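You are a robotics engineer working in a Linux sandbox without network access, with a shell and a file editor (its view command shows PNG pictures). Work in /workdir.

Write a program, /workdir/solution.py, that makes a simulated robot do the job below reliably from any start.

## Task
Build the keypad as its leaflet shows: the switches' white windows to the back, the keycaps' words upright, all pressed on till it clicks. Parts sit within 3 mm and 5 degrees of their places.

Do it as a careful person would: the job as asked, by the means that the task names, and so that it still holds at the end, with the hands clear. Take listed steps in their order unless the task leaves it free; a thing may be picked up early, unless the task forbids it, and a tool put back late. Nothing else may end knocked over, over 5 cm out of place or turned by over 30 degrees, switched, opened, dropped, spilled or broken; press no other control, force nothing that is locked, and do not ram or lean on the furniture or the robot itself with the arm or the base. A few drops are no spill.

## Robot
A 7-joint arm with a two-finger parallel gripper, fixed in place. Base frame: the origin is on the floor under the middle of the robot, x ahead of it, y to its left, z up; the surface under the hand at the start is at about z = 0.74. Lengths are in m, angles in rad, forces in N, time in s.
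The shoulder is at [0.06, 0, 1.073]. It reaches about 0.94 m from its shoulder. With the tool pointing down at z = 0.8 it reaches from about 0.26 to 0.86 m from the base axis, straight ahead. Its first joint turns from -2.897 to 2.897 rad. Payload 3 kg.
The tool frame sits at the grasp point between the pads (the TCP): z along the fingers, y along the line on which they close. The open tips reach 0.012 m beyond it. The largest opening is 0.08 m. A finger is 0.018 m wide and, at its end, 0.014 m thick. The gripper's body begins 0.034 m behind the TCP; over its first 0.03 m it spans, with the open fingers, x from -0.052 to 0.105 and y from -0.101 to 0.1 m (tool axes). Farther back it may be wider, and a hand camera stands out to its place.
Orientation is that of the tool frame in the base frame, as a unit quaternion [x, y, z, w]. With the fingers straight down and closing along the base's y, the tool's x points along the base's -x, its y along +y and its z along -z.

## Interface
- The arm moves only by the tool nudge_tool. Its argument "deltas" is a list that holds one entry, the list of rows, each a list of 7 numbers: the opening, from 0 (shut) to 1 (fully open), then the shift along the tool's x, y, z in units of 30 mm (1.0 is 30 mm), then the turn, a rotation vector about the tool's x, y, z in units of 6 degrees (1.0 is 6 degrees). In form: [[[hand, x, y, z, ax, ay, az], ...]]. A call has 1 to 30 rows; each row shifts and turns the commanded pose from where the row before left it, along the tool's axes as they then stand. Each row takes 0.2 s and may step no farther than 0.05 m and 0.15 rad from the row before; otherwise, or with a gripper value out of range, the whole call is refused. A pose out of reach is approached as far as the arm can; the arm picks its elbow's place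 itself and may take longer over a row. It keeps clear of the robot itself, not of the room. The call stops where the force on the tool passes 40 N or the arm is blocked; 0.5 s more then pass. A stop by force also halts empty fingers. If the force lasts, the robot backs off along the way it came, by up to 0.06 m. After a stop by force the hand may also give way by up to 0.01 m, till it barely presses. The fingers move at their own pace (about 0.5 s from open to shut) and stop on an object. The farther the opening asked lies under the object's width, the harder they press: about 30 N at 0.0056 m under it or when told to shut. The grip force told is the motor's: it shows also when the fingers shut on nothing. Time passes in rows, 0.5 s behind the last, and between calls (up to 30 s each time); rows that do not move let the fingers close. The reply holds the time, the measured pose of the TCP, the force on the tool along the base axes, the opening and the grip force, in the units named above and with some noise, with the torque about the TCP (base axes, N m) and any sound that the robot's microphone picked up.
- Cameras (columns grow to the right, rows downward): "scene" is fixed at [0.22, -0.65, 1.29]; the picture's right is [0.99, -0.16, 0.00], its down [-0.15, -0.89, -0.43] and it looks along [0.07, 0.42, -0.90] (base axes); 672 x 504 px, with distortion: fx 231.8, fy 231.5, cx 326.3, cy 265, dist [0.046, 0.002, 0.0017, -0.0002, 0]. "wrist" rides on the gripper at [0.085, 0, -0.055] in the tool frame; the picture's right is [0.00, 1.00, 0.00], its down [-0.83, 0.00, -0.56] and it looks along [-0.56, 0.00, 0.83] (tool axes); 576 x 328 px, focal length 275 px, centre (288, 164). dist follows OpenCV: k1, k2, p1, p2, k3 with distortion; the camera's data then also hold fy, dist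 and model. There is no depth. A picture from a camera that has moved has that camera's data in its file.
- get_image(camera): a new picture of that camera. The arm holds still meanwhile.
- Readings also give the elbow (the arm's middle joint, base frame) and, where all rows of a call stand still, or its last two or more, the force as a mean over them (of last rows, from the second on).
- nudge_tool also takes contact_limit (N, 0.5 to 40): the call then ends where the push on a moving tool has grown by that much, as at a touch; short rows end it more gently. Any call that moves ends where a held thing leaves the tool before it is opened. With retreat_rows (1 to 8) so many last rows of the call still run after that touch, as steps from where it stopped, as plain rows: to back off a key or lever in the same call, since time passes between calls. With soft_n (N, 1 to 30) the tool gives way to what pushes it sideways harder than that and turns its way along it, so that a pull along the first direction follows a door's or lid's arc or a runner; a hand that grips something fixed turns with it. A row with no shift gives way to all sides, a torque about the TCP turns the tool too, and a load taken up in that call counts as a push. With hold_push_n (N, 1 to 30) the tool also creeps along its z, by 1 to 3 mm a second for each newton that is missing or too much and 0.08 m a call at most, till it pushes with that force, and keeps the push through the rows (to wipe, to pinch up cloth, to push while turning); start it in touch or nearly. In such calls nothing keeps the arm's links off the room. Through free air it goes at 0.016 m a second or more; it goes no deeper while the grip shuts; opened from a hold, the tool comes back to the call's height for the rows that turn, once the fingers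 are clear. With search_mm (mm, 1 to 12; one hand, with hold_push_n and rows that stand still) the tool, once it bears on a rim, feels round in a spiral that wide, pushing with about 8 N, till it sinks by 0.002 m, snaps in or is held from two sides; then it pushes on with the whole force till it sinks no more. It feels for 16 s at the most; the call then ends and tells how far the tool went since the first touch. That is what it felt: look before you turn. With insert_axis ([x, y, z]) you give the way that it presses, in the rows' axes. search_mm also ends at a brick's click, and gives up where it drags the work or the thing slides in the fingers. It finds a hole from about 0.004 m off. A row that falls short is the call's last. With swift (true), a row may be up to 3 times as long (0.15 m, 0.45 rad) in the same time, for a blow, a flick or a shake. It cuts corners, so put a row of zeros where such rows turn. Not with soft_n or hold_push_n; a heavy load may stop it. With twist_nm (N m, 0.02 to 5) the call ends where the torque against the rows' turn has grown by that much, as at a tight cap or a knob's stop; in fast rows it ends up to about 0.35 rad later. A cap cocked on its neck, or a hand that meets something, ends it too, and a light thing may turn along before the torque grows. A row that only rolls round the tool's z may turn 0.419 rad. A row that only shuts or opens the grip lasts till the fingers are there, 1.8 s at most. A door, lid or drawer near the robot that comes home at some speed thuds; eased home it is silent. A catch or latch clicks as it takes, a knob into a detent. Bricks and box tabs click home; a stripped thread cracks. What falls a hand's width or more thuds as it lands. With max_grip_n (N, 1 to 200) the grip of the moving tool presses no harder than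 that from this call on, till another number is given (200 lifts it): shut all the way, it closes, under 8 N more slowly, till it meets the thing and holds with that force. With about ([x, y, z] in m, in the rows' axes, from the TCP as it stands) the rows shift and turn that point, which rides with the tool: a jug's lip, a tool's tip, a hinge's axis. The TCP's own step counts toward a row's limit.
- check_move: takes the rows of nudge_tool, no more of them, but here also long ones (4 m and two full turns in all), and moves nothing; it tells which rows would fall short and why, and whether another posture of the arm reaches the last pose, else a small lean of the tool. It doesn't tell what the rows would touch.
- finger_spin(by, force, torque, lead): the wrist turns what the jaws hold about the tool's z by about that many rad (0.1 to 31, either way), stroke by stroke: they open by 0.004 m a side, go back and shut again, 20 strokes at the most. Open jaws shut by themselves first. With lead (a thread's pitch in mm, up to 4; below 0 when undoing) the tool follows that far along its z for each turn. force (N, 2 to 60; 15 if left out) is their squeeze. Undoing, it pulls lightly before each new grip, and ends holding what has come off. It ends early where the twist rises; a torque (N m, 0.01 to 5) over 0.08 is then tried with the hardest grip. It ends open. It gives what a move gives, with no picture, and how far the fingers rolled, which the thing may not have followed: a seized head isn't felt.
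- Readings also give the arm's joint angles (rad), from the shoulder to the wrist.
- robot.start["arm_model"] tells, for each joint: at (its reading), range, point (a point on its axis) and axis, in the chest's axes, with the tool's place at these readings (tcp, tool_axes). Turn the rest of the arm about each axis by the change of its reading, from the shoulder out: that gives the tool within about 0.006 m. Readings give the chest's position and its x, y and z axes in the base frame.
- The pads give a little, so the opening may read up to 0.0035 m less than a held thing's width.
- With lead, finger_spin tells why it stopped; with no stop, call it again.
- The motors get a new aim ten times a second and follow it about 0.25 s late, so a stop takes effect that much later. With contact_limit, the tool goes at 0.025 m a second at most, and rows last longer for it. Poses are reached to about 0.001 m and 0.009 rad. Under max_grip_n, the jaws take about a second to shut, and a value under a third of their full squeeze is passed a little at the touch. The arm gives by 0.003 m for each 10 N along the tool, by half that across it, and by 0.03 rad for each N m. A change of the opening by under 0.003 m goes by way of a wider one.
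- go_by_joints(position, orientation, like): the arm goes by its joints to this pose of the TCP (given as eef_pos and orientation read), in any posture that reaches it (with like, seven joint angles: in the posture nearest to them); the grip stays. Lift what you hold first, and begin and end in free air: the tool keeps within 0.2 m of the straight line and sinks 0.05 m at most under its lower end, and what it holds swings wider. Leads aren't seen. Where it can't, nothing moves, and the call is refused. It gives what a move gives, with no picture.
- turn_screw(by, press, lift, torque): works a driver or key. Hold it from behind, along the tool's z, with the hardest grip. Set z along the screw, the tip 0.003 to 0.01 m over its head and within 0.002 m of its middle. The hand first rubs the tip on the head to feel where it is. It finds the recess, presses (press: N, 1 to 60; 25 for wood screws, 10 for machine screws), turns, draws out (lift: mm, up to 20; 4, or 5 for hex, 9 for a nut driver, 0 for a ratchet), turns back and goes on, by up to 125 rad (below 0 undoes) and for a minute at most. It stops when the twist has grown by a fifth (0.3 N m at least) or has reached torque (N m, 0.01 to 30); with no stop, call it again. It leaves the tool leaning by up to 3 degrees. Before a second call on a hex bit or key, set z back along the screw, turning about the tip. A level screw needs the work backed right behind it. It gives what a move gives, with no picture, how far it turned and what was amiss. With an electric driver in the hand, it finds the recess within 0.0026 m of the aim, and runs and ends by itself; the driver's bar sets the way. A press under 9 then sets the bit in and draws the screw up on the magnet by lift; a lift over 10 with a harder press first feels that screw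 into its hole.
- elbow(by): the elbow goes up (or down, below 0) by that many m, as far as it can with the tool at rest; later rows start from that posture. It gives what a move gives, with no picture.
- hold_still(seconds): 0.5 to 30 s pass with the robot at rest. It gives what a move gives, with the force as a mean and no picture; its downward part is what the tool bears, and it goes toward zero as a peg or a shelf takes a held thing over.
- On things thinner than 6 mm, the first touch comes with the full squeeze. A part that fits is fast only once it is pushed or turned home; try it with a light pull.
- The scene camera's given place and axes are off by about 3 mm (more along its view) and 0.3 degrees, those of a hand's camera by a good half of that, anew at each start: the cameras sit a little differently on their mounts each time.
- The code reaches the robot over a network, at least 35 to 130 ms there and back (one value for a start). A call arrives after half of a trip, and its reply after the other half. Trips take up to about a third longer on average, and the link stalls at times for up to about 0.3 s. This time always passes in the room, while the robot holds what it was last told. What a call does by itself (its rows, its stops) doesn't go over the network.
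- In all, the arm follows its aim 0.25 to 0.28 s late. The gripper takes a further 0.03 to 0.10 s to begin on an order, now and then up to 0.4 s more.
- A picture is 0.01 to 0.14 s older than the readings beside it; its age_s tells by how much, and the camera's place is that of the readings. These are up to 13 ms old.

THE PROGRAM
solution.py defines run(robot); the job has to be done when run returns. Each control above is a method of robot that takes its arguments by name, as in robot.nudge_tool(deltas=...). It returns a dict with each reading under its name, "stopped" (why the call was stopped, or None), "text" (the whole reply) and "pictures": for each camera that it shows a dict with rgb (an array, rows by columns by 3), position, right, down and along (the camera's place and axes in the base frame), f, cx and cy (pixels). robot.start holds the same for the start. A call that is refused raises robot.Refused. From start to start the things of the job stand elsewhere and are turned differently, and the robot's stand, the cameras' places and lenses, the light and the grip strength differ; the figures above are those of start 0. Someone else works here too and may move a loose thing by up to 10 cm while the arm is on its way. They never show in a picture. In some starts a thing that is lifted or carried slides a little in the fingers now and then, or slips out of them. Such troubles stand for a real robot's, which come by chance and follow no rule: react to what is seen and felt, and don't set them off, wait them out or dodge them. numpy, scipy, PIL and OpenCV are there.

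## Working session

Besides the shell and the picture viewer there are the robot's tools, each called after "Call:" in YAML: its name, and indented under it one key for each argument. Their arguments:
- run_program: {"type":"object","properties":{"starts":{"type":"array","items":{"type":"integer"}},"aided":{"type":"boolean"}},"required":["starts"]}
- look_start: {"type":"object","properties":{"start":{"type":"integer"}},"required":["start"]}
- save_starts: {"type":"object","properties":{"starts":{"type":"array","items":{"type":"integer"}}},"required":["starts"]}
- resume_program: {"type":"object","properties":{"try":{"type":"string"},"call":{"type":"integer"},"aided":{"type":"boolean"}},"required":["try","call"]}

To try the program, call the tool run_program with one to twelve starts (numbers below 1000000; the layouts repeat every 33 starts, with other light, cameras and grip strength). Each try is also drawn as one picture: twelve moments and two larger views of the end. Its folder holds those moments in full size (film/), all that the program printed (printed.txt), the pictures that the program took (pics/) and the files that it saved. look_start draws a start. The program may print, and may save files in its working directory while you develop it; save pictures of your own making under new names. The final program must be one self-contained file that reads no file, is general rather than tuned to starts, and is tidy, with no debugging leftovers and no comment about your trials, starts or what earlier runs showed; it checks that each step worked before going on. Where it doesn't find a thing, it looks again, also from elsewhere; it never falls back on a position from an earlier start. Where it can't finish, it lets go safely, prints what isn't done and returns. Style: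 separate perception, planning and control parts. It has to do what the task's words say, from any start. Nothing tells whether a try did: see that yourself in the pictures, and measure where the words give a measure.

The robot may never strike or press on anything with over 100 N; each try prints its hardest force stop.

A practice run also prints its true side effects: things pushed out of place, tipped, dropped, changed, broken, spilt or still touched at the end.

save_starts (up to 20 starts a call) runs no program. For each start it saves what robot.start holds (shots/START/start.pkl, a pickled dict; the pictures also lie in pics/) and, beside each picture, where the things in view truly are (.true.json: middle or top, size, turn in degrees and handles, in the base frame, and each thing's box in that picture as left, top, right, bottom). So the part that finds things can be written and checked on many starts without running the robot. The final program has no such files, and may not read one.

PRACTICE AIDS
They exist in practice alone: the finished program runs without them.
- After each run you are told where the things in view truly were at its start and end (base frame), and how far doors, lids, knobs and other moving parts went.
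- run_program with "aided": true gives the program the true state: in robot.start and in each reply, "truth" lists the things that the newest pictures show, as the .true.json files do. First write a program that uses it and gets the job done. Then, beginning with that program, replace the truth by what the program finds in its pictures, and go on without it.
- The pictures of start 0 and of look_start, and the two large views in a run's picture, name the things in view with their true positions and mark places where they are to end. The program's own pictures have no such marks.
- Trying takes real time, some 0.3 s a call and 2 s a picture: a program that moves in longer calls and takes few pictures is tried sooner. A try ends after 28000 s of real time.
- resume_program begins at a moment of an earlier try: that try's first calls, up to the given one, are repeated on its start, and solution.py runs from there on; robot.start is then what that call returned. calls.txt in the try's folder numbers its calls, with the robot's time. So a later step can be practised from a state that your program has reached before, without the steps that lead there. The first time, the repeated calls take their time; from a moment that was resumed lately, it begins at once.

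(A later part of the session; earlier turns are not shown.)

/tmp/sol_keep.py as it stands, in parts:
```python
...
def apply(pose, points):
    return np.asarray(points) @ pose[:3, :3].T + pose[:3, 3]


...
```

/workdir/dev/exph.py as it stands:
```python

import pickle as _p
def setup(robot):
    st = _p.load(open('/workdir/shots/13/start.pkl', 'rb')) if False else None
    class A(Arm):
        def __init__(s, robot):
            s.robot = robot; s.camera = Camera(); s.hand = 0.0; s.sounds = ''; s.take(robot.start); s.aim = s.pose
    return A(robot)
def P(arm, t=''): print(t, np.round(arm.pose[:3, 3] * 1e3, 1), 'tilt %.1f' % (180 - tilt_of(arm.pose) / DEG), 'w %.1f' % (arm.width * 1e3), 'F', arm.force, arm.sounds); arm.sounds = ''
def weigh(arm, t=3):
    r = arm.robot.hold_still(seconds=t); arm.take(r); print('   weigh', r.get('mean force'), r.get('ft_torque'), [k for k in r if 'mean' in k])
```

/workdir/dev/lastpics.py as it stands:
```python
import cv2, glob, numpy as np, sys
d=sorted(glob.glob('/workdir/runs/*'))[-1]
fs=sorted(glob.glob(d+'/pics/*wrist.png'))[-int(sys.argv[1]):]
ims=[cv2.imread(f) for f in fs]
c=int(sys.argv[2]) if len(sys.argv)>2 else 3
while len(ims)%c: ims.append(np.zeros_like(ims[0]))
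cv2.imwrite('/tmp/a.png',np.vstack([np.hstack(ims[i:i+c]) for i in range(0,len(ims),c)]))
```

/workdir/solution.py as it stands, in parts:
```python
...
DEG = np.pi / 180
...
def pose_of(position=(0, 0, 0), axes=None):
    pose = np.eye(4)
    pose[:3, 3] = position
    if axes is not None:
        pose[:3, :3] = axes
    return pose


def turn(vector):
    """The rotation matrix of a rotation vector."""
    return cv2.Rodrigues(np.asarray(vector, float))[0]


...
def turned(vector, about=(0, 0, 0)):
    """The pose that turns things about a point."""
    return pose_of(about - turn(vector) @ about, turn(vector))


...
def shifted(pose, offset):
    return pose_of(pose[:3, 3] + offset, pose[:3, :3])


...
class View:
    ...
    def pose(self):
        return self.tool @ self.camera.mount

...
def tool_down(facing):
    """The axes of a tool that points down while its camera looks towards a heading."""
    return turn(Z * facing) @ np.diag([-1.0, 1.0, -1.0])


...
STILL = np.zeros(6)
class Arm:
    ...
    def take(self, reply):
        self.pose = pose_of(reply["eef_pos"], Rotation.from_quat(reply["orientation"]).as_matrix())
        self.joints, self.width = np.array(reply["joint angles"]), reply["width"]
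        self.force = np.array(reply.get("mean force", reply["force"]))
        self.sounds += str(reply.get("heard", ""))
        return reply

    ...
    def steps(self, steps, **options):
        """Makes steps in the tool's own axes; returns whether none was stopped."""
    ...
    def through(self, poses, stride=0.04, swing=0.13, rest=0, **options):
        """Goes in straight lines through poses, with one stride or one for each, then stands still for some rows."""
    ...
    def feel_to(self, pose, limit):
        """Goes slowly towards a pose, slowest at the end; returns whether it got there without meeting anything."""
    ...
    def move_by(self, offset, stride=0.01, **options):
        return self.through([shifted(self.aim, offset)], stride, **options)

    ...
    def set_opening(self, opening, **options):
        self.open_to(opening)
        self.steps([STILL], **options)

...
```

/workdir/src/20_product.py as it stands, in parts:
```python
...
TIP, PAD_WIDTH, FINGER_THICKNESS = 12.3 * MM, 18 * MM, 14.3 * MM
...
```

View /tmp/a.png

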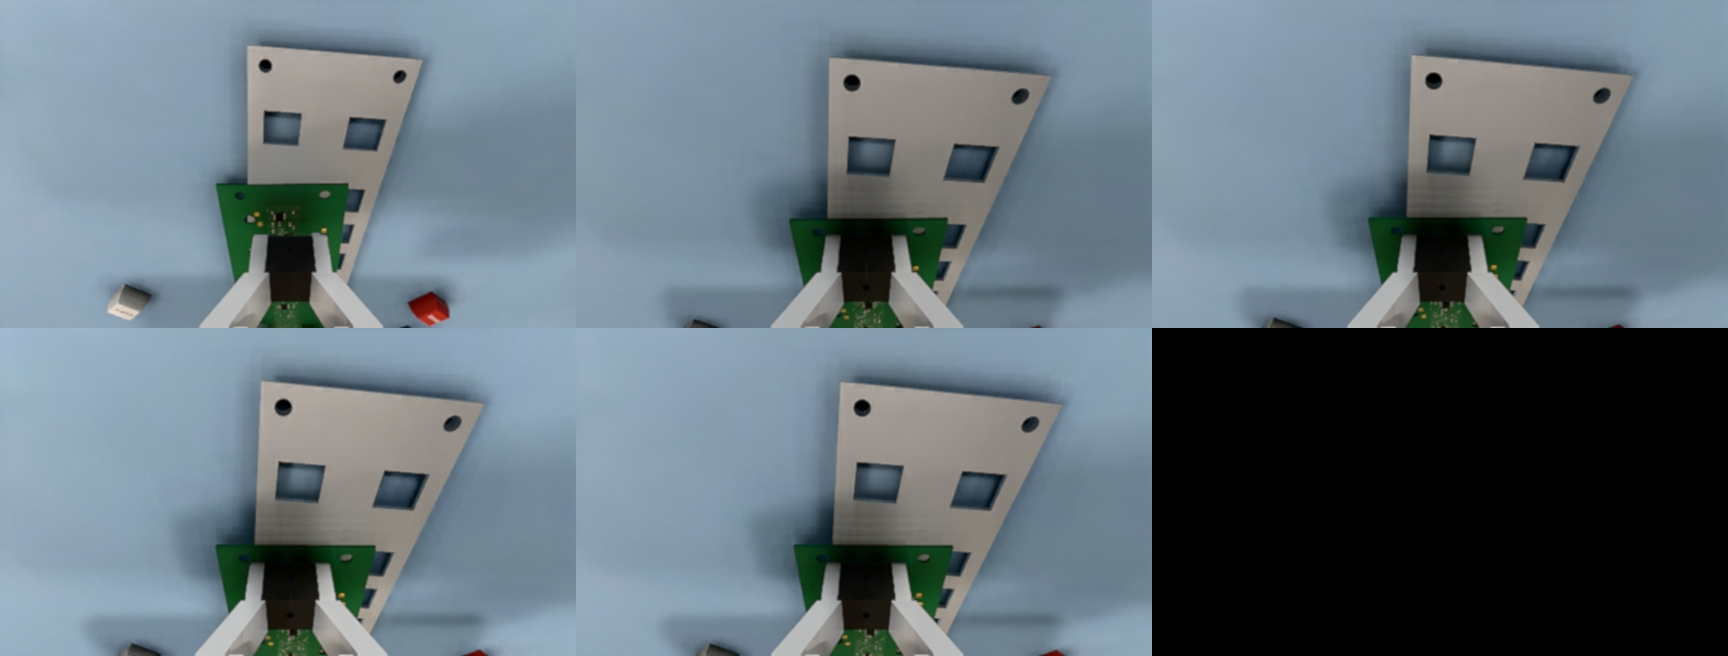

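```bash
cd /workdir && cat > dev/exp1.py <<'EOF'
def run(robot):
    arm = setup(robot); P(arm)
    R = arm.pose[:3, :3]
    D = tool_down(0)
    if D[0, 0] > 0: D = tool_down(np.pi)
    arm.through([pose_of(arm.pose[:3, 3] + (0, 0, 0.04), R), pose_of((0.42, -0.275, 0.82), D)], 0.02, rest=2); P(arm)
    arm.feel_to(shifted(arm.pose, -0.08 * Z), 2); P(arm, 'touch')
    arm.set_opening(0.066); arm.move_by(0.03 * Z); arm.set_opening(0.08, max_grip_n=200)
    arm.through([pose_of((0.42 - 0.064, -0.275 + 0.006, 0.78), D)], rest=2); robot.get_image(camera='wrist')
    arm.feel_to(shifted(arm.pose, (0.7545 - arm.pose[2, 3]) * Z), 2); P(arm, 'down'); robot.get_image(camera='wrist')
    for f in (4, 8, 12, 16, 20, 25, 30, 200):
        arm.set_opening(0, max_grip_n=f); arm.steps([STILL] * 8); r = robot.hold_still(seconds=1); arm.take(r); P(arm, 'grip %d (%.1f)' % (f, r['grip_force']))
        if f in (8, 16, 30): robot.get_image(camera='wrist')
    arm.set_opening(0.08); arm.move_by(0.03 * Z); robot.get_image(camera='wrist')
EOF
cat src/*.py dev/exph.py dev/exp1.py > solution.py
```

```text
(no output)
```

Call:
resume_program:
  try: "039_start78"
  call: 69

```text
start 78: the program ran to its end; ended at 231 s after 40 calls; force stops 0; side effects: none; picture: runs/042_start78/film.png
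truly, at the start (base frame, m): keypad board middle [0.774, -0.085, 0.766], turned 91.0 degrees; switch plate middle [0.763, -0.139, 0.754], turned -94.0 degrees; key switch middle [0.433, 0.031, 0.749], turned 53.0 degrees; red keycap middle [0.45, -0.182, 0.745], turned -134.0 degrees; key switch middle [0.447, -0.035, 0.749], turned -30.0 degrees; green keycap middle [0.76, -0.302, 0.745], turned 88.0 degrees; key switch middle [0.715, -0.388, 0.749], turned 62.0 degrees; yellow keycap middle [0.769, -0.36, 0.745], turned 118.0 degrees; key switch middle [0.691, 0.161, 0.749], turned -146.0 degrees; blue keycap middle [0.493, -0.188, 0.745], turned 130.0 degrees; key switch middle [0.558, -0.321, 0.755], turned 78.0 degrees; white keycap middle [0.443, -0.374, 0.745], turned -134.0 degrees; key switch middle [0.604, -0.037, 0.748], turned 90.0 degrees; purple keycap middle [0.686, -0.351, 0.749], turned -95.0 degrees; key switch middle [0.773, 0.085, 0.749], turned -60.0 degrees; orange keycap middle [0.582, -0.268, 0.745], turned -136.0 degrees
truly, at the end (base frame, m): keypad board middle [0.422, -0.276, 0.755], turned 0.0 degrees; switch plate middle [0.368, -0.263, 0.742], turned 175.0 degrees; key switch middle [0.433, 0.031, 0.749], turned 53.0 degrees; red keycap middle [0.45, -0.182, 0.745], turned -134.0 degrees; key switch middle [0.447, -0.035, 0.749], turned -30.0 degrees; green keycap middle [0.76, -0.302, 0.745], turned 88.0 degrees; key switch middle [0.715, -0.388, 0.749], turned 62.0 degrees; yellow keycap middle [0.769, -0.36, 0.745], turned 118.0 degrees; key switch middle [0.691, 0.161, 0.749], turned -146.0 degrees; blue keycap middle [0.493, -0.188, 0.745], turned 130.0 degrees; key switch middle [0.558, -0.321, 0.755], turned 78.0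 degrees; white keycap middle [0.443, -0.374, 0.745], turned -134.0 degrees; key switch middle [0.604, -0.037, 0.748], turned 90.0 degrees; purple keycap middle [0.686, -0.351, 0.749], turned -95.0 degrees; key switch middle [0.773, 0.085, 0.749], turned -60.0 degrees; orange keycap middle [0.582, -0.268, 0.745], turned -136.0 degrees
 [426.7 121.2 782.2] tilt 1.4 w 57.0 F [ 0.01 -0.05 -0.73] 
 [ 420.7 -274.8  818.2] tilt 0.2 w 57.0 F [-0.38 -0.39 -0.28] 
touch [ 420.8 -274.8  757.3] tilt 0.2 w 57.0 F [0.7 0.4 0.6] 
down [ 356.6 -268.3  754.1] tilt 0.4 w 80.0 F [-0.6  0.1  0.3] 
grip 4 (2.6) [ 356.3 -268.3  753.5] tilt 0.4 w 72.0 F [-0.03 -0.13  0.15] 
grip 8 (7.2) [ 356.3 -268.3  753.5] tilt 0.4 w 71.6 F [-0.14  0.05 -0.03] 
grip 12 (12.6) [ 356.3 -268.3  753.5] tilt 0.4 w 71.6 F [-0.02 -0.04  0.16] 
grip 16 (15.0) [ 356.3 -268.3  753.5] tilt 0.5 w 71.2 F [-0.33 -0.21 -0.16] 
grip 20 (15.2) [ 356.3 -268.3  753.5] tilt 0.5 w 71.2 F [-0.17 -0.04 -0.04] 
grip 25 (25.5) [ 356.2 -268.3  753.4] tilt 0.5 w 70.8 F [-0.47 -0.21 -0.18] 
grip 30 (25.2) [ 356.2 -268.3  753.4] tilt 0.5 w 70.7 F [-0.07 -0.25  0.  ] 
grip 200 (25.5) [ 356.2 -268.3  753.4] tilt 0.5 w 70.7 F [-0.17 -0.06  0.06]
```

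```bash
cd /workdir && python dev/lastpics.py 6
```

```text
(no output)
```

View /tmp/a.png

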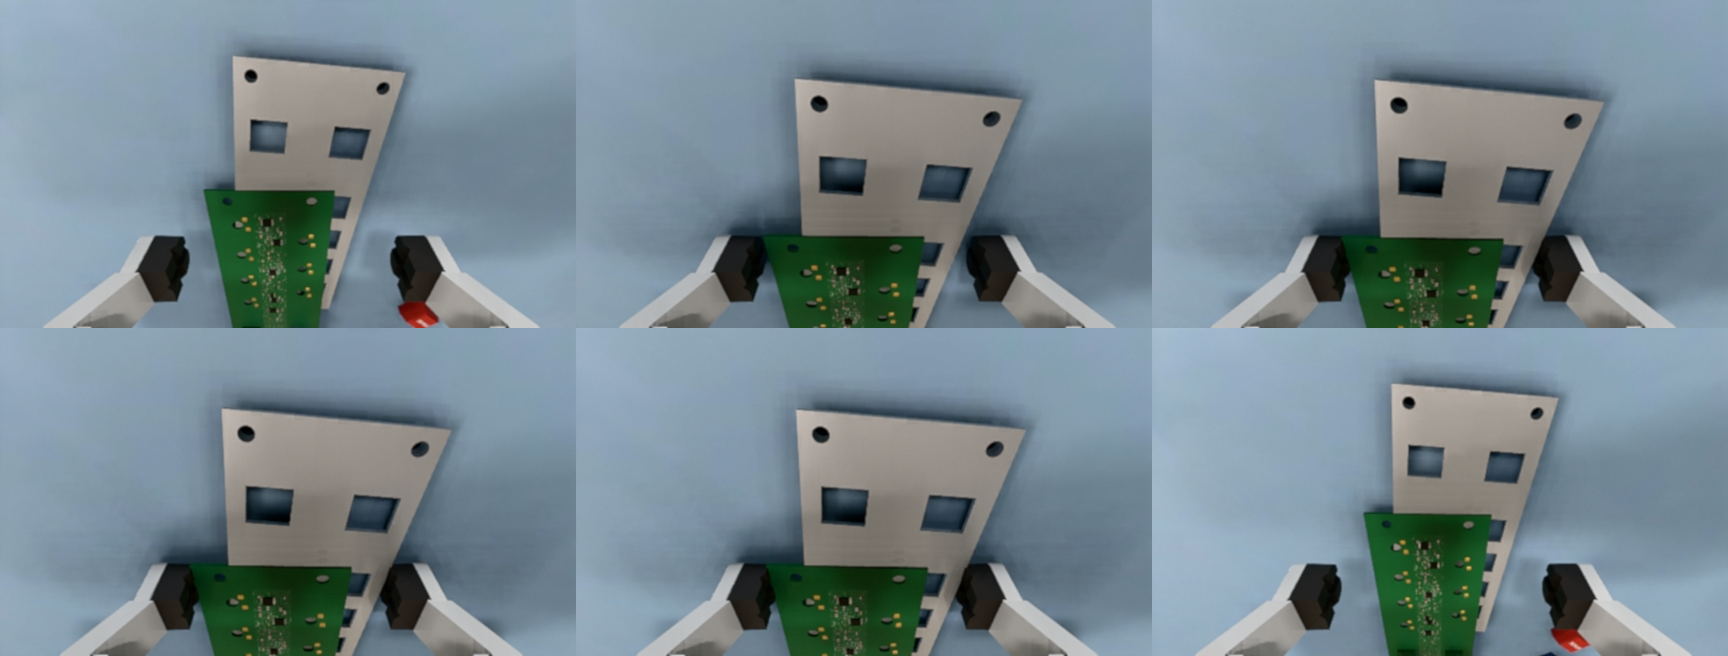

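```bash
cd /workdir && cat > dev/exp1.py <<'EOF'
def run(robot):
    arm = setup(robot); P(arm)
    R = arm.pose[:3, :3]
    D = tool_down(0)
    if D[0, 0] > 0: D = tool_down(np.pi)
    arm.through([pose_of(arm.pose[:3, 3] + (0, 0, 0.04), R), pose_of((0.42, -0.275, 0.82), D)], 0.02, rest=2); P(arm)
    arm.feel_to(shifted(arm.pose, -0.08 * Z), 2); P(arm, 'touch')
    arm.set_opening(0.066); arm.move_by(0.04 * Z); arm.set_opening(0.016, max_grip_n=200)
    E = turn(Z * np.pi / 2) @ D
    at = np.array([0.4215 + 0.046, -0.2755 - 0.016, 0.80])
    arm.through([pose_of(at, E)], rest=2); robot.get_image(camera='wrist')
    arm.feel_to(shifted(arm.aim, (0.7474 + 0.0055 + 0.0123 + 0.0015 - arm.pose[2, 3]) * Z), 2); P(arm, 'down')
    arm.set_opening(0); arm.steps([STILL] * 3); P(arm, 'held'); robot.get_image(camera='wrist')
    start = arm.aim
    pivot = np.array([0.4215 - 0.075, -0.2755, 0.7455])
    for a in range(0, 41, 4):
        arm.through([turned(Y * -a * DEG, pivot) @ start], rest=5)
        r = robot.hold_still(seconds=1); arm.take(r); print(a, np.round(arm.pose[:3, 3] * 1e3, 1), 'w %.1f' % (arm.width * 1e3), r.get('mean force'), r['ft_torque'])
        if a % 16 == 8: robot.get_image(camera='wrist')
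    arm.move_by(0.04 * Z); weigh(arm, 10); robot.get_image(camera='wrist')
EOF
cat src/*.py dev/exph.py dev/exp1.py > solution.py
```

```text
(no output)
```

Call:
resume_program:
  try: "039_start78"
  call: 69

```text
start 78: the program ran to its end; ended at 239 s after 40 calls; force stops 0; side effects: kp board is still touched; picture: runs/043_start78/film.png
truly, at the start (base frame, m): keypad board middle [0.774, -0.085, 0.766], turned 91.0 degrees; switch plate middle [0.763, -0.139, 0.754], turned -94.0 degrees; key switch middle [0.433, 0.031, 0.749], turned 53.0 degrees; red keycap middle [0.45, -0.182, 0.745], turned -134.0 degrees; key switch middle [0.447, -0.035, 0.749], turned -30.0 degrees; green keycap middle [0.76, -0.302, 0.745], turned 88.0 degrees; key switch middle [0.715, -0.388, 0.749], turned 62.0 degrees; yellow keycap middle [0.769, -0.36, 0.745], turned 118.0 degrees; key switch middle [0.691, 0.161, 0.749], turned -146.0 degrees; blue keycap middle [0.493, -0.188, 0.745], turned 130.0 degrees; key switch middle [0.558, -0.321, 0.755], turned 78.0 degrees; white keycap middle [0.443, -0.374, 0.745], turned -134.0 degrees; key switch middle [0.604, -0.037, 0.748], turned 90.0 degrees; purple keycap middle [0.686, -0.351, 0.749], turned -95.0 degrees; key switch middle [0.773, 0.085, 0.749], turned -60.0 degrees; orange keycap middle [0.582, -0.268, 0.745], turned -136.0 degrees
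truly, at the end (base frame, m): keypad board middle [0.4, -0.278, 0.839], turned 2.0 degrees; switch plate middle [0.366, -0.267, 0.796], turned 175.0 degrees; key switch middle [0.433, 0.031, 0.749], turned 53.0 degrees; green keycap middle [0.76, -0.302, 0.745], turned 88.0 degrees; key switch middle [0.715, -0.388, 0.749], turned 62.0 degrees; yellow keycap middle [0.769, -0.36, 0.745], turned 118.0 degrees; key switch middle [0.691, 0.161, 0.749], turned -146.0 degrees; blue keycap middle [0.493, -0.188, 0.745], turned 130.0 degrees; key switch middle [0.558, -0.321, 0.755], turned 78.0 degrees; white keycap middle [0.443, -0.374, 0.745], turned -134.0 degrees; key switch middle [0.604, -0.037, 0.748], turned 90.0 degrees; purple keycap middle [0.686, -0.351, 0.749], turned -95.0 degrees; key switch middle [0.773, 0.085, 0.749], turned -60.0 degrees; orange keycap middle [0.582, -0.268, 0.745], turned -136.0 degrees; knurled knob middle [0.717, -0.278, 0.748], turned 109.0 degrees; knurled knob middle [0.519, -0.299, 0.754], turned -103.0 degrees
 [426.7 121.2 782.2] tilt 1.4 w 57.0 F [ 0.01 -0.05 -0.73] 
 [ 420.7 -274.8  818.2] tilt 0.2 w 57.0 F [-0.38 -0.39 -0.28] 
touch [ 420.8 -274.8  757.3] tilt 0.2 w 57.0 F [0.7 0.4 0.6] 
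down [ 467.  -291.6  767.3] tilt 0.5 w 15.8 F [-0.6  0.1  0.2] 
held [ 467.  -291.5  767.1] tilt 0.4 w 7.6 F [ 0.07 -0.04 -0.1 ] 
0 [ 467.  -291.5  767.1] w 7.6 [-0.12, 0.03, -0.19] [-0.02, -0.09, 0.01]
4 [ 465.3 -291.8  775.9] w 7.6 [-0.17, 0.07, -0.75] [-0.04, 0.03, -0.02]
8 [ 463.2 -292.4  782.9] w 7.5 [-0.3, 0.2, -0.3] [-0.01, 0.08, 0.01]
12 [ 460.7 -291.4  791.3] w 7.5 [-0.12, -0.09, -0.04] [0.01, 0.04, 0.03]
16 [ 456.3 -290.9  799.2] w 7.5 [0.18, -0.02, -0.06] [-0.03, 0.02, 0.01]
20 [ 452.6 -291.4  806.7] w 7.5 [0.1, -0.3, -0.05] [-0.04, 0.05, 0.03]
24 [ 449.3 -291.6  815.1] w 7.5 [-0.11, -0.19, 0.15] [-0.03, 0.1, 0.04]
28 [ 442.5 -291.5  821.8] w 7.6 [0.24, 0.1, 0.67] [-0.01, 0.12, 0.01]
32 [ 437.4 -290.5  829.2] w 8.0 [-0.72, 0.23, 0.38] [-0.01, 0.15, -0.01]
36 [ 431.3 -291.2  835. ] w 8.1 [0.8, -0.26, 1.82] [0.0, 0.21, 0.01]
40 [ 425.7 -290.9  840.7] w 8.3 [0.84, -0.09, 1.69] [-0.02, 0.22, -0.02]
   weigh [0.03, 0.01, -0.73] [0.0, -0.07, 0.0] ['mean force']
```

```bash
cd /workdir && python dev/lastpics.py 6
```

```text
(no output)
```

View /tmp/a.png

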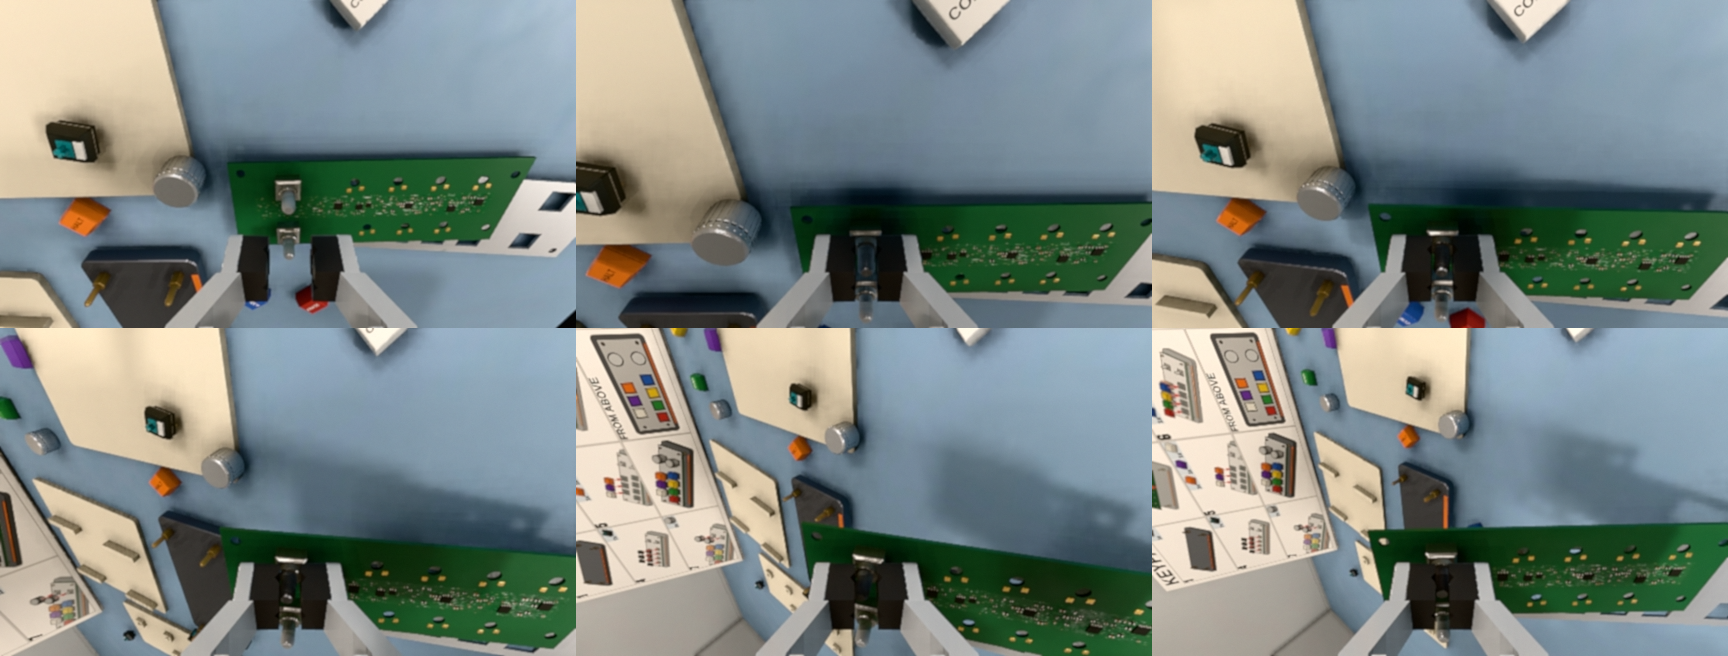

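```bash
cd /workdir && grep -m1 survey runs/039_start78/log.txt | cut -c1-200; cat > dev/exp1.py <<'EOF'
def run(robot):
    arm = setup(robot); P(arm)
    R = arm.pose[:3, :3]
    D = tool_down(0)
    if D[0, 0] > 0: D = tool_down(np.pi)
    kp = pose_of((KX, KY, 0.752), turn(Z * KYAW * DEG))
    stud = apply(kp, (0.069, -0.023, 0.0195))
    yaw = turn(Z * 30 * DEG)
    slope = turn(Y * -18 * DEG)
    axes = yaw @ slope
    board = pose_of(stud - axes @ np.array([0.036, 0, -0.0016]), axes)
    tool = board @ pose_of((0, 0, TIP - 0.0032), D)
    arm.through([pose_of(arm.pose[:3, 3] + (0, 0, 0.06), R), shifted(tool, 0.06 * Z), shifted(tool, 0.02 * Z)], 0.02, rest=2); P(arm)
    arm.feel_to(shifted(tool, -0.002 * Z), 2); P(arm, 'touch'); robot.get_image(camera='wrist')
    arm.set_opening(0.066); arm.move_by(0.04 * Z); arm.set_opening(0, max_grip_n=200)
    joint = apply(board, (-0.064, 0, 0))
    arm.through([pose_of((*joint[:2], 0.79), yaw @ D)], rest=2); robot.get_image(camera='wrist')
    arm.feel_to(shifted(arm.aim, -0.04 * Z), 2); P(arm, 'touch')
    for k in range(30):
        arm.move_by(-0.0008 * Z, rest=3); P(arm, 'push')
        if k % 10 == 5: robot.get_image(camera='wrist')
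        if arm.force[2] > 28: break
    robot.get_image(camera='wrist')
    arm.move_by(0.04 * Z); robot.get_image(camera='wrist')
EOF

```

```text
[  32   62s p15] survey [8, 9, 10, 11, 12, 13] keypad [ 559.7 -155.6  752. ] yaw -90.3 tilt 0.0 leaflet [  0. 274.   0.] yaw 0.0 tilt 0.0
```

```bash
cd /workdir && sed -i 's/KX/0.5597/; s/KY,/-0.1556,/; s/KYAW/-90.3/; s/-18 \* DEG/-10.5 * DEG/' dev/exp1.py && cat src/*.py dev/exph.py dev/exp1.py > solution.py
```

```text
(no output)
```

Call:
resume_program:
  try: "039_start78"
  call: 69

```text
start 78: the program ran to its end; ended at 202 s after 28 calls; force stops 0; side effects: none; picture: runs/044_start78/film.png
truly, at the start (base frame, m): keypad board middle [0.774, -0.085, 0.766], turned 91.0 degrees; switch plate middle [0.763, -0.139, 0.754], turned -94.0 degrees; key switch middle [0.433, 0.031, 0.749], turned 53.0 degrees; red keycap middle [0.45, -0.182, 0.745], turned -134.0 degrees; key switch middle [0.447, -0.035, 0.749], turned -30.0 degrees; green keycap middle [0.76, -0.302, 0.745], turned 88.0 degrees; key switch middle [0.715, -0.388, 0.749], turned 62.0 degrees; yellow keycap middle [0.769, -0.36, 0.745], turned 118.0 degrees; key switch middle [0.691, 0.161, 0.749], turned -146.0 degrees; blue keycap middle [0.493, -0.188, 0.745], turned 130.0 degrees; key switch middle [0.558, -0.321, 0.755], turned 78.0 degrees; white keycap middle [0.443, -0.374, 0.745], turned -134.0 degrees; key switch middle [0.604, -0.037, 0.748], turned 90.0 degrees; purple keycap middle [0.686, -0.351, 0.749], turned -95.0 degrees; key switch middle [0.773, 0.085, 0.749], turned -60.0 degrees; orange keycap middle [0.582, -0.268, 0.745], turned -136.0 degrees
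truly, at the end (base frame, m): keypad board middle [0.506, -0.244, 0.775], turned 30.0 degrees; switch plate middle [0.456, -0.259, 0.754], turned -156.0 degrees; red keycap middle [0.45, -0.182, 0.745], turned -134.0 degrees; key switch middle [0.447, -0.035, 0.749], turned -30.0 degrees; green keycap middle [0.76, -0.302, 0.745], turned 88.0 degrees; key switch middle [0.715, -0.388, 0.749], turned 62.0 degrees; yellow keycap middle [0.769, -0.36, 0.745], turned 118.0 degrees; key switch middle [0.691, 0.161, 0.749], turned -146.0 degrees; blue keycap middle [0.493, -0.188, 0.745], turned 130.0 degrees; key switch middle [0.558, -0.321, 0.755], turned 78.0 degrees; white keycap middle [0.443, -0.374, 0.745], turned -134.0 degrees; key switch middle [0.604, -0.037, 0.748], turned 90.0 degrees; purple keycap middle [0.686, -0.351, 0.749], turned -95.0 degrees; key switch middle [0.773, 0.085, 0.749], turned -60.0 degrees; orange keycap middle [0.582, -0.268, 0.745], turned -136.0 degrees; knurled knob middle [0.717, -0.278, 0.748], turned 109.0 degrees
 [426.7 121.2 782.2] tilt 1.4 w 57.0 F [ 0.01 -0.05 -0.73] 
 [ 504.5 -241.4  795.9] tilt 10.4 w 57.0 F [-0.28 -0.09 -0.49] 
touch [ 505.1 -243.7  777. ] tilt 10.6 w 57.0 F [-1.1  0.4 -0.6] 
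touch [ 452.  -273.4  769.9] tilt 0.3 w 0.0 F [-11.8   5.8  27.8] 
push [ 451.7 -273.5  770.6] tilt 0.3 w 0.0 F [-1.75  0.74  5.16] 
push [ 451.7 -273.5  770.6] tilt 0.3 w 0.0 F [-1.08  0.65  4.77] 
push [ 451.7 -273.5  770.6] tilt 0.3 w 0.0 F [-1.19  0.36  4.65] 
push [ 451.8 -273.6  770.5] tilt 0.3 w 0.0 F [-1.73  1.16  5.91] 
push [ 451.8 -273.7  770.4] tilt 0.6 w 0.0 F [-0.84  2.9  10.32] 
push [ 451.8 -273.8  770.4] tilt 0.6 w 0.0 F [-1.54  3.27 12.89] 
push [ 451.9 -273.9  770.3] tilt 0.6 w 0.0 F [-4.65  3.16 16.24] 
push [ 451.7 -274.1  770.1] tilt 0.6 w 0.0 F [-3.3   4.34 18.36] 
push [ 451.8 -274.2  770.1] tilt 0.6 w 0.0 F [-5.25  3.81 18.56] 
push [ 451.9 -274.3  770.1] tilt 0.8 w 0.0 F [-2.96  2.77 20.  ] 
push [ 452.  -274.4  770.1] tilt 0.7 w 0.0 F [-4.94  2.06 20.5 ] 
push [ 452.  -274.5  770.1] tilt 0.8 w 0.0 F [-3.84  3.27 22.58] 
push [ 452.1 -274.6  770. ] tilt 0.8 w 0.0 F [-6.43  2.93 25.09] 
push [ 452.2 -274.8  770.1] tilt 0.9 w 0.0 F [-7.24  3.28 28.26]
```

```bash
cd /workdir && python dev/lastpics.py 6
```

```text
(no output)
```

View /tmp/a.png

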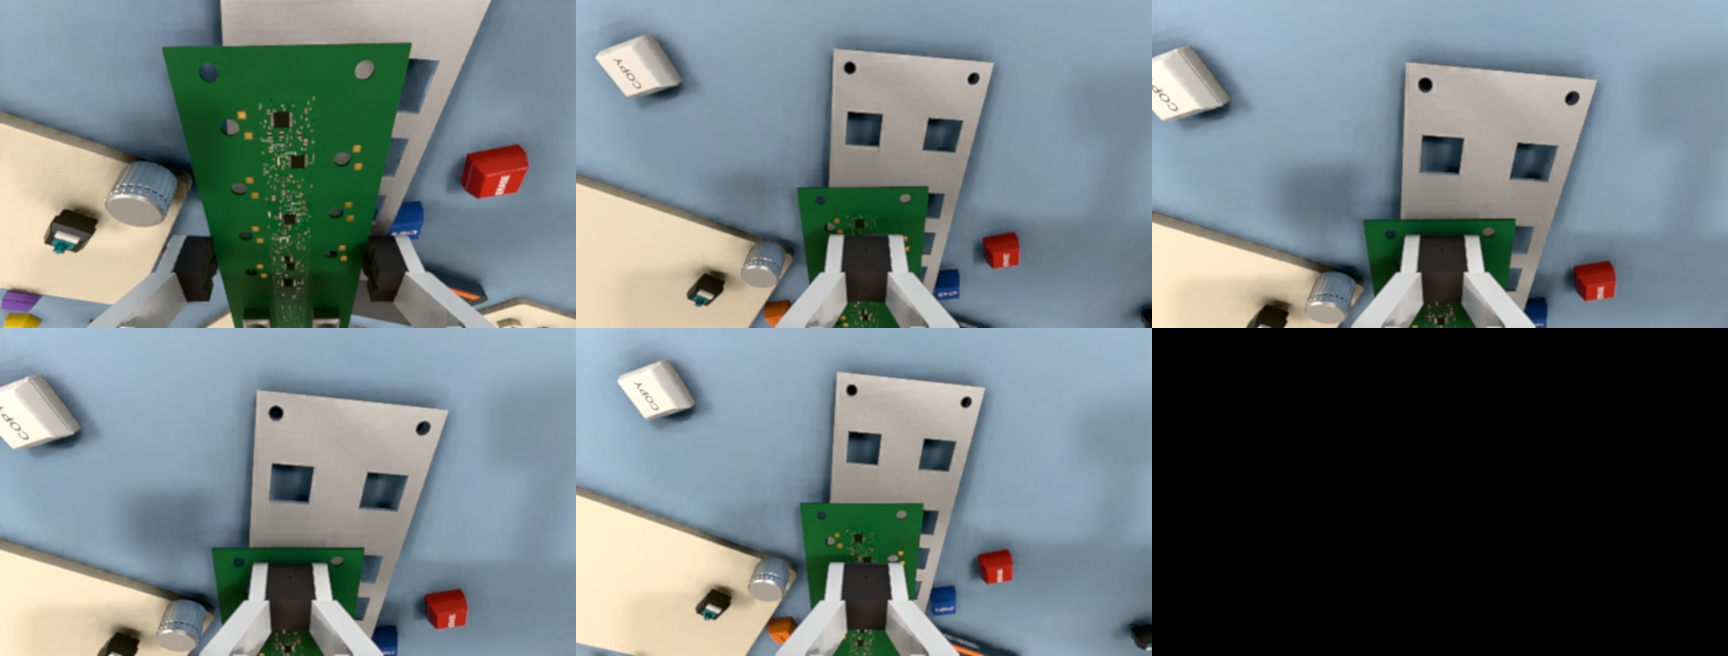

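```bash
cd /workdir && cat dev/rv.py; cat src/32_parts.py
```

```text
from core import *
import json
class Run:
    def __init__(s,pat):
        s.dir=sorted(glob.glob('/workdir/runs/'+pat+'*'))[-1]; s.st=pickle.load(open(s.dir+'/state.pkl','rb'))
        s.files=[f for f in sorted(glob.glob(s.dir+'/pics/*_wrist.png'),key=lambda f:int(os.path.basename(f).split('_')[0]))][1:]
        s.cam=Camera(); s.cam.mount=s.st['mount']; s.cam.grey=s.st['grey']; s.cam.cream=s.st.get('cream',-.115)
    def __getitem__(s,n):
        f=s.files[n-1]; tool,w=s.st['views'][n]; j=json.load(open(f[:-4]+'.json')); P=tool@GIVEN_MOUNT
        v=View(dict(rgb=cv2.imread(f)[...,::-1],f=j['f'],cx=j['cx'],cy=j['cy'],position=P[:3,3],right=P[:3,0],down=P[:3,1],along=P[:3,2]),w,s.cam); v.no=n; v.j=j; return v
def bgr(v): return v.rgb[...,::-1].astype(np.uint8)


def level_grid(frame, xs, ys, cell):
    """Points in rows and columns on the plane of a frame."""
    return apply(frame, np.stack(np.meshgrid(np.arange(*xs, cell), np.arange(*ys, cell), [0]), -1)[:, :, 0])


def from_above(views, grid, material):
    """For each view: how much a grid's points look like a material, and whether it shows them."""
    return np.array([(view.sample(view.project(grid), view.likeness(material)),
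                      view.sample(view.project(grid), np.float32(view.clear))) for view in views]).swapaxes(0, 1)


def find_leaflet(views, frame):
    """The pose of the leaflet's foot: where, behind the keypad, the bench stops showing."""
    foot = np.ones((24, 240), np.float32)
    foot[8:, 15:-15], foot[14:, :15], foot[14:, -15:] = -1, 0, 0
    best = (-np.inf, None)
    for yaw in np.arange(-6, 6.1, 1.5) * DEG:
        trial = frame @ turned(Z * yaw)
        grid = level_grid(trial, (-0.36, 0.36), (0.13, 0.4), 2 * MM)
        bench, shown = from_above(views, grid, "bench")
        _, match, _, (column, row) = cv2.minMaxLoc(cv2.matchTemplate((bench * shown).max(0) - 0.25, foot, cv2.TM_CCORR))
        best = max(best, (match, pose_of(grid[row + 8, column + 120], trial[:3, :3])), key=lambda pair: pair[0])
    return best[1]


def floor_heights(views, grid, without=()):
    """The heights of bench, trays and other things on a grid; NaN where no view shows it.

    Shapes to do without are replaced by the floor around them.
    """
    levels = {"bench": 0, "cream": TRAY_HEIGHT}
    cell = np.linalg.norm(grid[0, 1] - grid[0, 0])
    free = np.array([view.clear & ~view.covered(without, 3) for view in views])
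    floors = {material: free & [view.likeness(material) > 0.5 for view in views] for material in levels}

    def votes(masks, level):
        return sum(view.sample(view.project(grid + level * Z), np.float32(mask)) for view, mask in zip(views, masks))

    def wide(mask, least):
        return cv2.morphologyEx(np.uint8(mask), cv2.MORPH_OPEN, disc(least / cell)) > 0

    heights = np.full(grid.shape[:2], np.nan)
    for material, level in reversed(levels.items()):
        heights[wide(votes(floors[material], level) > 0.5, 5 * MM)] = level
    other = wide((votes(free, 0) > 0.5) & np.isnan(heights), 7 * MM)
    for level in (9 * MM, 9 * MM + TRAY_HEIGHT):          # the floor shows under a switch, which stands on its pin
        other |= wide(votes(free & ~floors["bench"] & ~floors["cream"], level) > 0.6 * votes(free, level) + 0.1, 8 * MM)
    if not np.isnan(heights).all():
        heights = heights[tuple(ndimage.distance_transform_edt(np.isnan(heights), return_distances=False, return_indices=True))]
    heights[cv2.dilate(np.uint8(other), disc(5 * MM / cell)) > 0] = CLUTTER_HEIGHT
    return np.where(votes([view.clear for view in views], 0) > 0.5, heights + BENCH, np.nan)


def spots(kind, views, grid, rises):
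    """Where on a grid, raised by one of some heights, the views show a blob like a part's: (strength, place)."""
    width = kind.radius / np.linalg.norm(grid[0, 1] - grid[0, 0])
    sums, counts = np.zeros((2, len(rises), *grid.shape[:2]))
    for view in views:
        shown = np.float32(view.clear & ~view.ignored)
        layer = np.maximum.reduce([view.likeness(kind.looks[material][0]) for material in kind.looks
                                   if kind.looks[material][0] in (*HUES, "black", "white", "steel")])
        layer = cv2.morphologyEx(layer, cv2.MORPH_OPEN, np.ones((4, 4))) * shown
        for index, rise in enumerate(rises):
            pixels = view.project(grid + rise * Z)
            weight = ramp(cv2.GaussianBlur(view.sample(pixels, shown), (0, 0), width / 2), 0.5, 0.9)
            level = view.sample(pixels, layer)
            sums[index] += weight * (cv2.GaussianBlur(level, (0, 0), width / 2) - cv2.GaussianBlur(level, (0, 0), 1.5 * width))
            counts[index] += weight
    strength = sums / (counts + 0.3)
    best = strength.max(0)
    peaks = np.argwhere((best == ndimage.maximum_filter(best, int(3 * width))) & (best > 0.06))
    return sorted(((best[row, column], grid[row, column] + rises[strength[:, row, column].argmax()] * Z)
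                   for row, column in peaks), key=lambda spot: -spot[0])


@cache
def skin(kind):
    """A part's surface by the likeness that it should show: the pieces' middles and weighted normals."""
    points, normals, materials = kind.shape.patches(1.25 * MM if kind.small else 4 * MM)
    return [(look, points[materials == material], weight * normals[materials == material])
            for material, (look, weight) in kind.looks.items()]


def overlap(kind, poses, views):
    """For each pose of a part: how much of its picture agrees with the views' colours, and how large that is."""
    total, whole = np.zeros(len(poses)), 0
    for view in views:
        relative = inverse(view.pose) @ poses
        eyes = -np.einsum("nji,nj->ni", relative[:, :3, :3], relative[:, :3, 3])
        for look, points, normals in skin(kind):
            local = points @ relative[:, :3, :3].mT + relative[:, None, :3, 3]
            pixels = view.focal * local[..., :2] / local[..., 2:] + view.centre
            areas = np.maximum(eyes @ normals.T - (points * normals).sum(1), 0) / local[..., 2] ** 3
            total += (areas * view.sample(pixels, view.evidence(look))).sum(1)
            whole += areas.sum(1)
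    return total, whole


def share_shown(kind, pose, views):
    """The overlap of one pose, from -1 to 1."""
    total, whole = overlap(kind, pose[None], views)
    return total[0] / whole[0]


def lowest(shape, poses):
    return (poses[..., 2, :3] @ shape.corners.T).min(-1) + poses[..., 2, 3]


def agreement(kind, poses, views):
    """The overlap, less what a pose loses by sinking into the bench."""
    total, whole = overlap(kind, poses, views)
    return total - whole * ramp(BENCH - lowest(kind.shape, poses), 0.5 * MM, 8 * MM)


@cache
def attitudes(kind):
    """Rotations that cover, in steps of some 15 degrees, the ways in which a part may lie."""
    step, steepest = (15 * DEG, np.pi) if kind.small else (10 * DEG, 25 * DEG)
    return np.array([turn(Z * yaw) @ turn(X * tilt) @ turn(Z * spin)
                     for tilt in np.arange(0, steepest + 1e-6, step)
                     for yaw in np.arange(0, 2 * np.pi, step) if tilt or not yaw
                     for spin in np.arange(0, 2 * np.pi / kind.folds, step)])


def variants(kind, pose):
    """The poses that give a part the same outline."""
    folds = kind.folds if kind.folds <= 4 else 1
    return [pose @ turned(Z * 2 * np.pi * k / folds) for k in range(folds)]


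def distinct(kind, poses, scores, count):
    """The best-scoring poses of those that differ clearly from each other."""
    chosen, scores = [], scores.copy()
    while len(chosen) < count and scores.max() > -np.inf:
        chosen.append(poses[scores.argmax()])
        alike = poses[:, :3, 2] @ chosen[-1][:3, 2] > np.cos(14 * DEG)
        spin = np.arctan2(*(poses[:, :3, 0] @ chosen[-1][:3, 1::-1]).T)
        scores[alike & (np.abs(wrapped(spin * kind.folds)) / kind.folds < 14 * DEG)] = -np.inf
    return np.array(chosen)


def climbed(kind, poses, views, freedom, rounds=10, tries=24):
    """Improves each pose's overlap by random steps that grow ever smaller."""
    random = np.random.default_rng(0)
    for size in np.geomspace(1, 0.2, rounds):
        steps = random.normal(size=(len(poses), tries, 6)) * size * freedom * np.repeat([kind.radius / 12, 6 * DEG], 3)
        steps[:, 0] = 0
        moves = np.tile(np.eye(4), (len(poses), tries, 1, 1))
        moves[..., :3, :3] = Rotation.from_rotvec(steps[..., 3:].reshape(-1, 3)).as_matrix().reshape(-1, tries, 3, 3)
        moves[..., :3, 3] = steps[..., :3]
        trials = poses[:, None] @ moves
        scores = agreement(kind, trials.reshape(-1, 4, 4), views).reshape(-1, tries)
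        poses = trials[np.arange(len(poses)), scores.argmax(1)]
    return poses, scores.max(1)


def merit(kind, fit, views):
    """How well a fitted pose explains the views by edges, colours and lettering, and how likely it is."""
    return (fit.score + 0.7 * share_shown(kind, fit.pose, views) + (0.4 * word_match(kind.word, fit.pose, views)[0] if kind.word else 0)
            - ramp(BENCH - lowest(kind.shape, fit.pose), 0.8 * MM, 8 * MM) - 0.06 * ramp(tilt_of(fit.pose), 0, 6 * DEG))


def locate(kind, views, place, hiding=()):
    """The pose of a part that lies about a place, and its edge score."""
    tumbled = np.array([pose for axes in attitudes(kind) for pose in variants(kind, pose_of(place, axes))[:1 if kind.word else 4]])
    tumbled[:, 2, 3] += np.maximum(BENCH - lowest(kind.shape, tumbled), 0)
    level = tumbled[tumbled[:, 2, 2] > 0.999]
    level[:, 2, 3] -= lowest(kind.shape, level)
    offsets = np.linspace(-0.6, 0.6, 7) * kind.radius
    groups = [(tumbled, RIGID, 22, 5)] + [
        (np.array([shifted(pose, (x, y, BENCH + floor)) for pose in level for x in offsets for y in offsets]), ON_LEVEL, 2, 1)
        for floor in (0, TRAY_HEIGHT, RAIL_HEIGHT)]
    fits = []
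    for poses, freedom, many, few in groups:
        poses = distinct(kind, poses, agreement(kind, poses, views), many)
        for pose in distinct(kind, *climbed(kind, poses, views, freedom), few):
            for variant in variants(kind, pose):
                loose = LEVEL if kind.small and freedom is ON_LEVEL else RIGID
                fit = fit_shape(kind.shape, variant, views, (4, 3, 2, 1.5), loose, hiding=hiding)
                if kind.small and loose is RIGID and tilt_of(fit.pose) < 8 * DEG:
                    fit = fit_shape(kind.shape, levelled(fit.pose), views, (2, 1.5), LEVEL, hiding=hiding)
                fits.append(fit)
    return max(fits, key=lambda fit: merit(kind, fit, views))


LETTER_WIDTHS = {"I": 0.28, "J": 0.56, "L": 0.61, "T": 0.61, "E": 0.67, "P": 0.67, "S": 0.67, "Y": 0.67, "O": 0.78, "W": 0.94}
WORD_CELL = 0.125 * MM


@cache
def lettering(word):
    """A word as it stands on its keycap, seen from above."""
    widths = [LETTER_WIDTHS.get(letter, 0.72) for letter in word]
    size, letters = WORD_LENGTH / WORD_CELL / (sum(widths) - 0.08), []
    for letter, width in zip(word, widths):
        ink = cv2.putText(np.zeros((160, 160), np.uint8), letter, (20, 130), cv2.FONT_HERSHEY_SIMPLEX, 4, 255, 18)
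        left, top, across, down = cv2.boundingRect(ink)
        ink = cv2.resize(ink[top:top + down, left:left + across], (int(100 * width) - 10, 70), interpolation=cv2.INTER_AREA)
        letters.append(np.pad(ink, ((15, 15), (5, 5))))
    line = cv2.resize(np.pad(np.hstack(letters), ((0, 0), (10, 10))), None, fx=size / 100, fy=size / 100, interpolation=cv2.INTER_AREA)
    return line.astype(np.float32) * (-1 if word in DARK_WORDS else 1)


def word_match(word, pose, views):
    """How well a keycap's top shows its word upright, and by how much better than upside down."""
    ink = lettering(word)
    half = (np.array(ink.shape[::-1]) + 8) / 2 * WORD_CELL
    top = level_grid(shifted(pose, CAP_TOP * pose[:3, 2]), (-half[0], half[0]), (-half[1], half[1]), WORD_CELL)[::-1]
    matches, weights = [(0, 0)], [1e-3]
    for view in views:
        pixels, towards = view.project(top), view.pose[:3, 3] - pose[:3, 3]
        if unit(towards) @ pose[:3, 2] > 0.3 and view.sample(pixels, np.float32(view.clear)).min() > 0.5:
            scale = np.linalg.norm([pixels[0, 8] - pixels[0, 0], pixels[8, 0] - pixels[0, 0]], axis=1) / 8
            blurred = cv2.GaussianBlur(ink, (0, 0), sigmaX=0.75 / scale[0], sigmaY=0.75 / scale[1])
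            seen = view.sample(pixels).mean(2)
            matches.append([cv2.matchTemplate(image, blurred, cv2.TM_CCOEFF_NORMED).max() for image in (seen, seen[::-1, ::-1].copy())])
            weights.append(scale.prod() ** 2 * 1e4)
    upright, upside_down = np.average(matches, 0, weights)
    return upright, upright - upside_down


def conviction(kind, fit, views):
    """Above 1 where the views leave no doubt of a part and of the way it is turned; below 0 where it is something else."""
    signs = [(fit.score - 0.25) / 0.2, (share_shown(kind, fit.pose, views) + 0.1) / 0.3]
    if tilt_of(fit.pose) < 10 * DEG:
        own, *others = (merit(kind, Fit(pose, fit_shape(kind.shape, pose, views, (1.5,), FIXED).score), views)
                        for pose in variants(kind, fit.pose))
        signs.append(0.3 + (own - max(others, default=0)) / 0.05)
        if kind.word:
            signs.append((word_match(kind.word, fit.pose, views)[0] - 0.35) / 0.25)
    elif kind is KNOB_KIND:
        signs.append((fit.score - 0.37) / 0.17)
    elif kind.double:
        signs.append((fit.score - locate(kind.double, views, fit.pose[:3, 3]).score) / 0.08)
    return min(signs)


def fit_at_seat(step, keypad, count, views):
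    """The fit of a step's part in or just over its seat on the keypad, so many steps on; None if it is not there."""
    others = [(other.kind.shape, keypad @ other.seat) for other in STEPS[:count] if other is not step and other.kind.small
              and np.linalg.norm((other.seat - step.seat)[:3, 3]) < 0.04 and other.seat[2, 3] >= step.seat[2, 3]]
    freedom = np.array([2e-4, 2e-4, 1, 0.02, 0.02, 0.02])
    fit = fit_shape(step.kind.shape, keypad @ step.seat, views, (6, 4, 3, 2, 1.5), freedom, hiding=others)
    return fit if fit.score > 0.28 and share_shown(step.kind, fit.pose, views) > 0.2 else None


def rise_of(step, keypad, count, views):
    """How far from the level of its seat the views show a step's part; infinite if it is not there."""
    fit = fit_at_seat(step, keypad, count, views)
    return abs(fit.pose[2, 3] - (keypad @ step.seat)[2, 3]) if fit else np.inf
```

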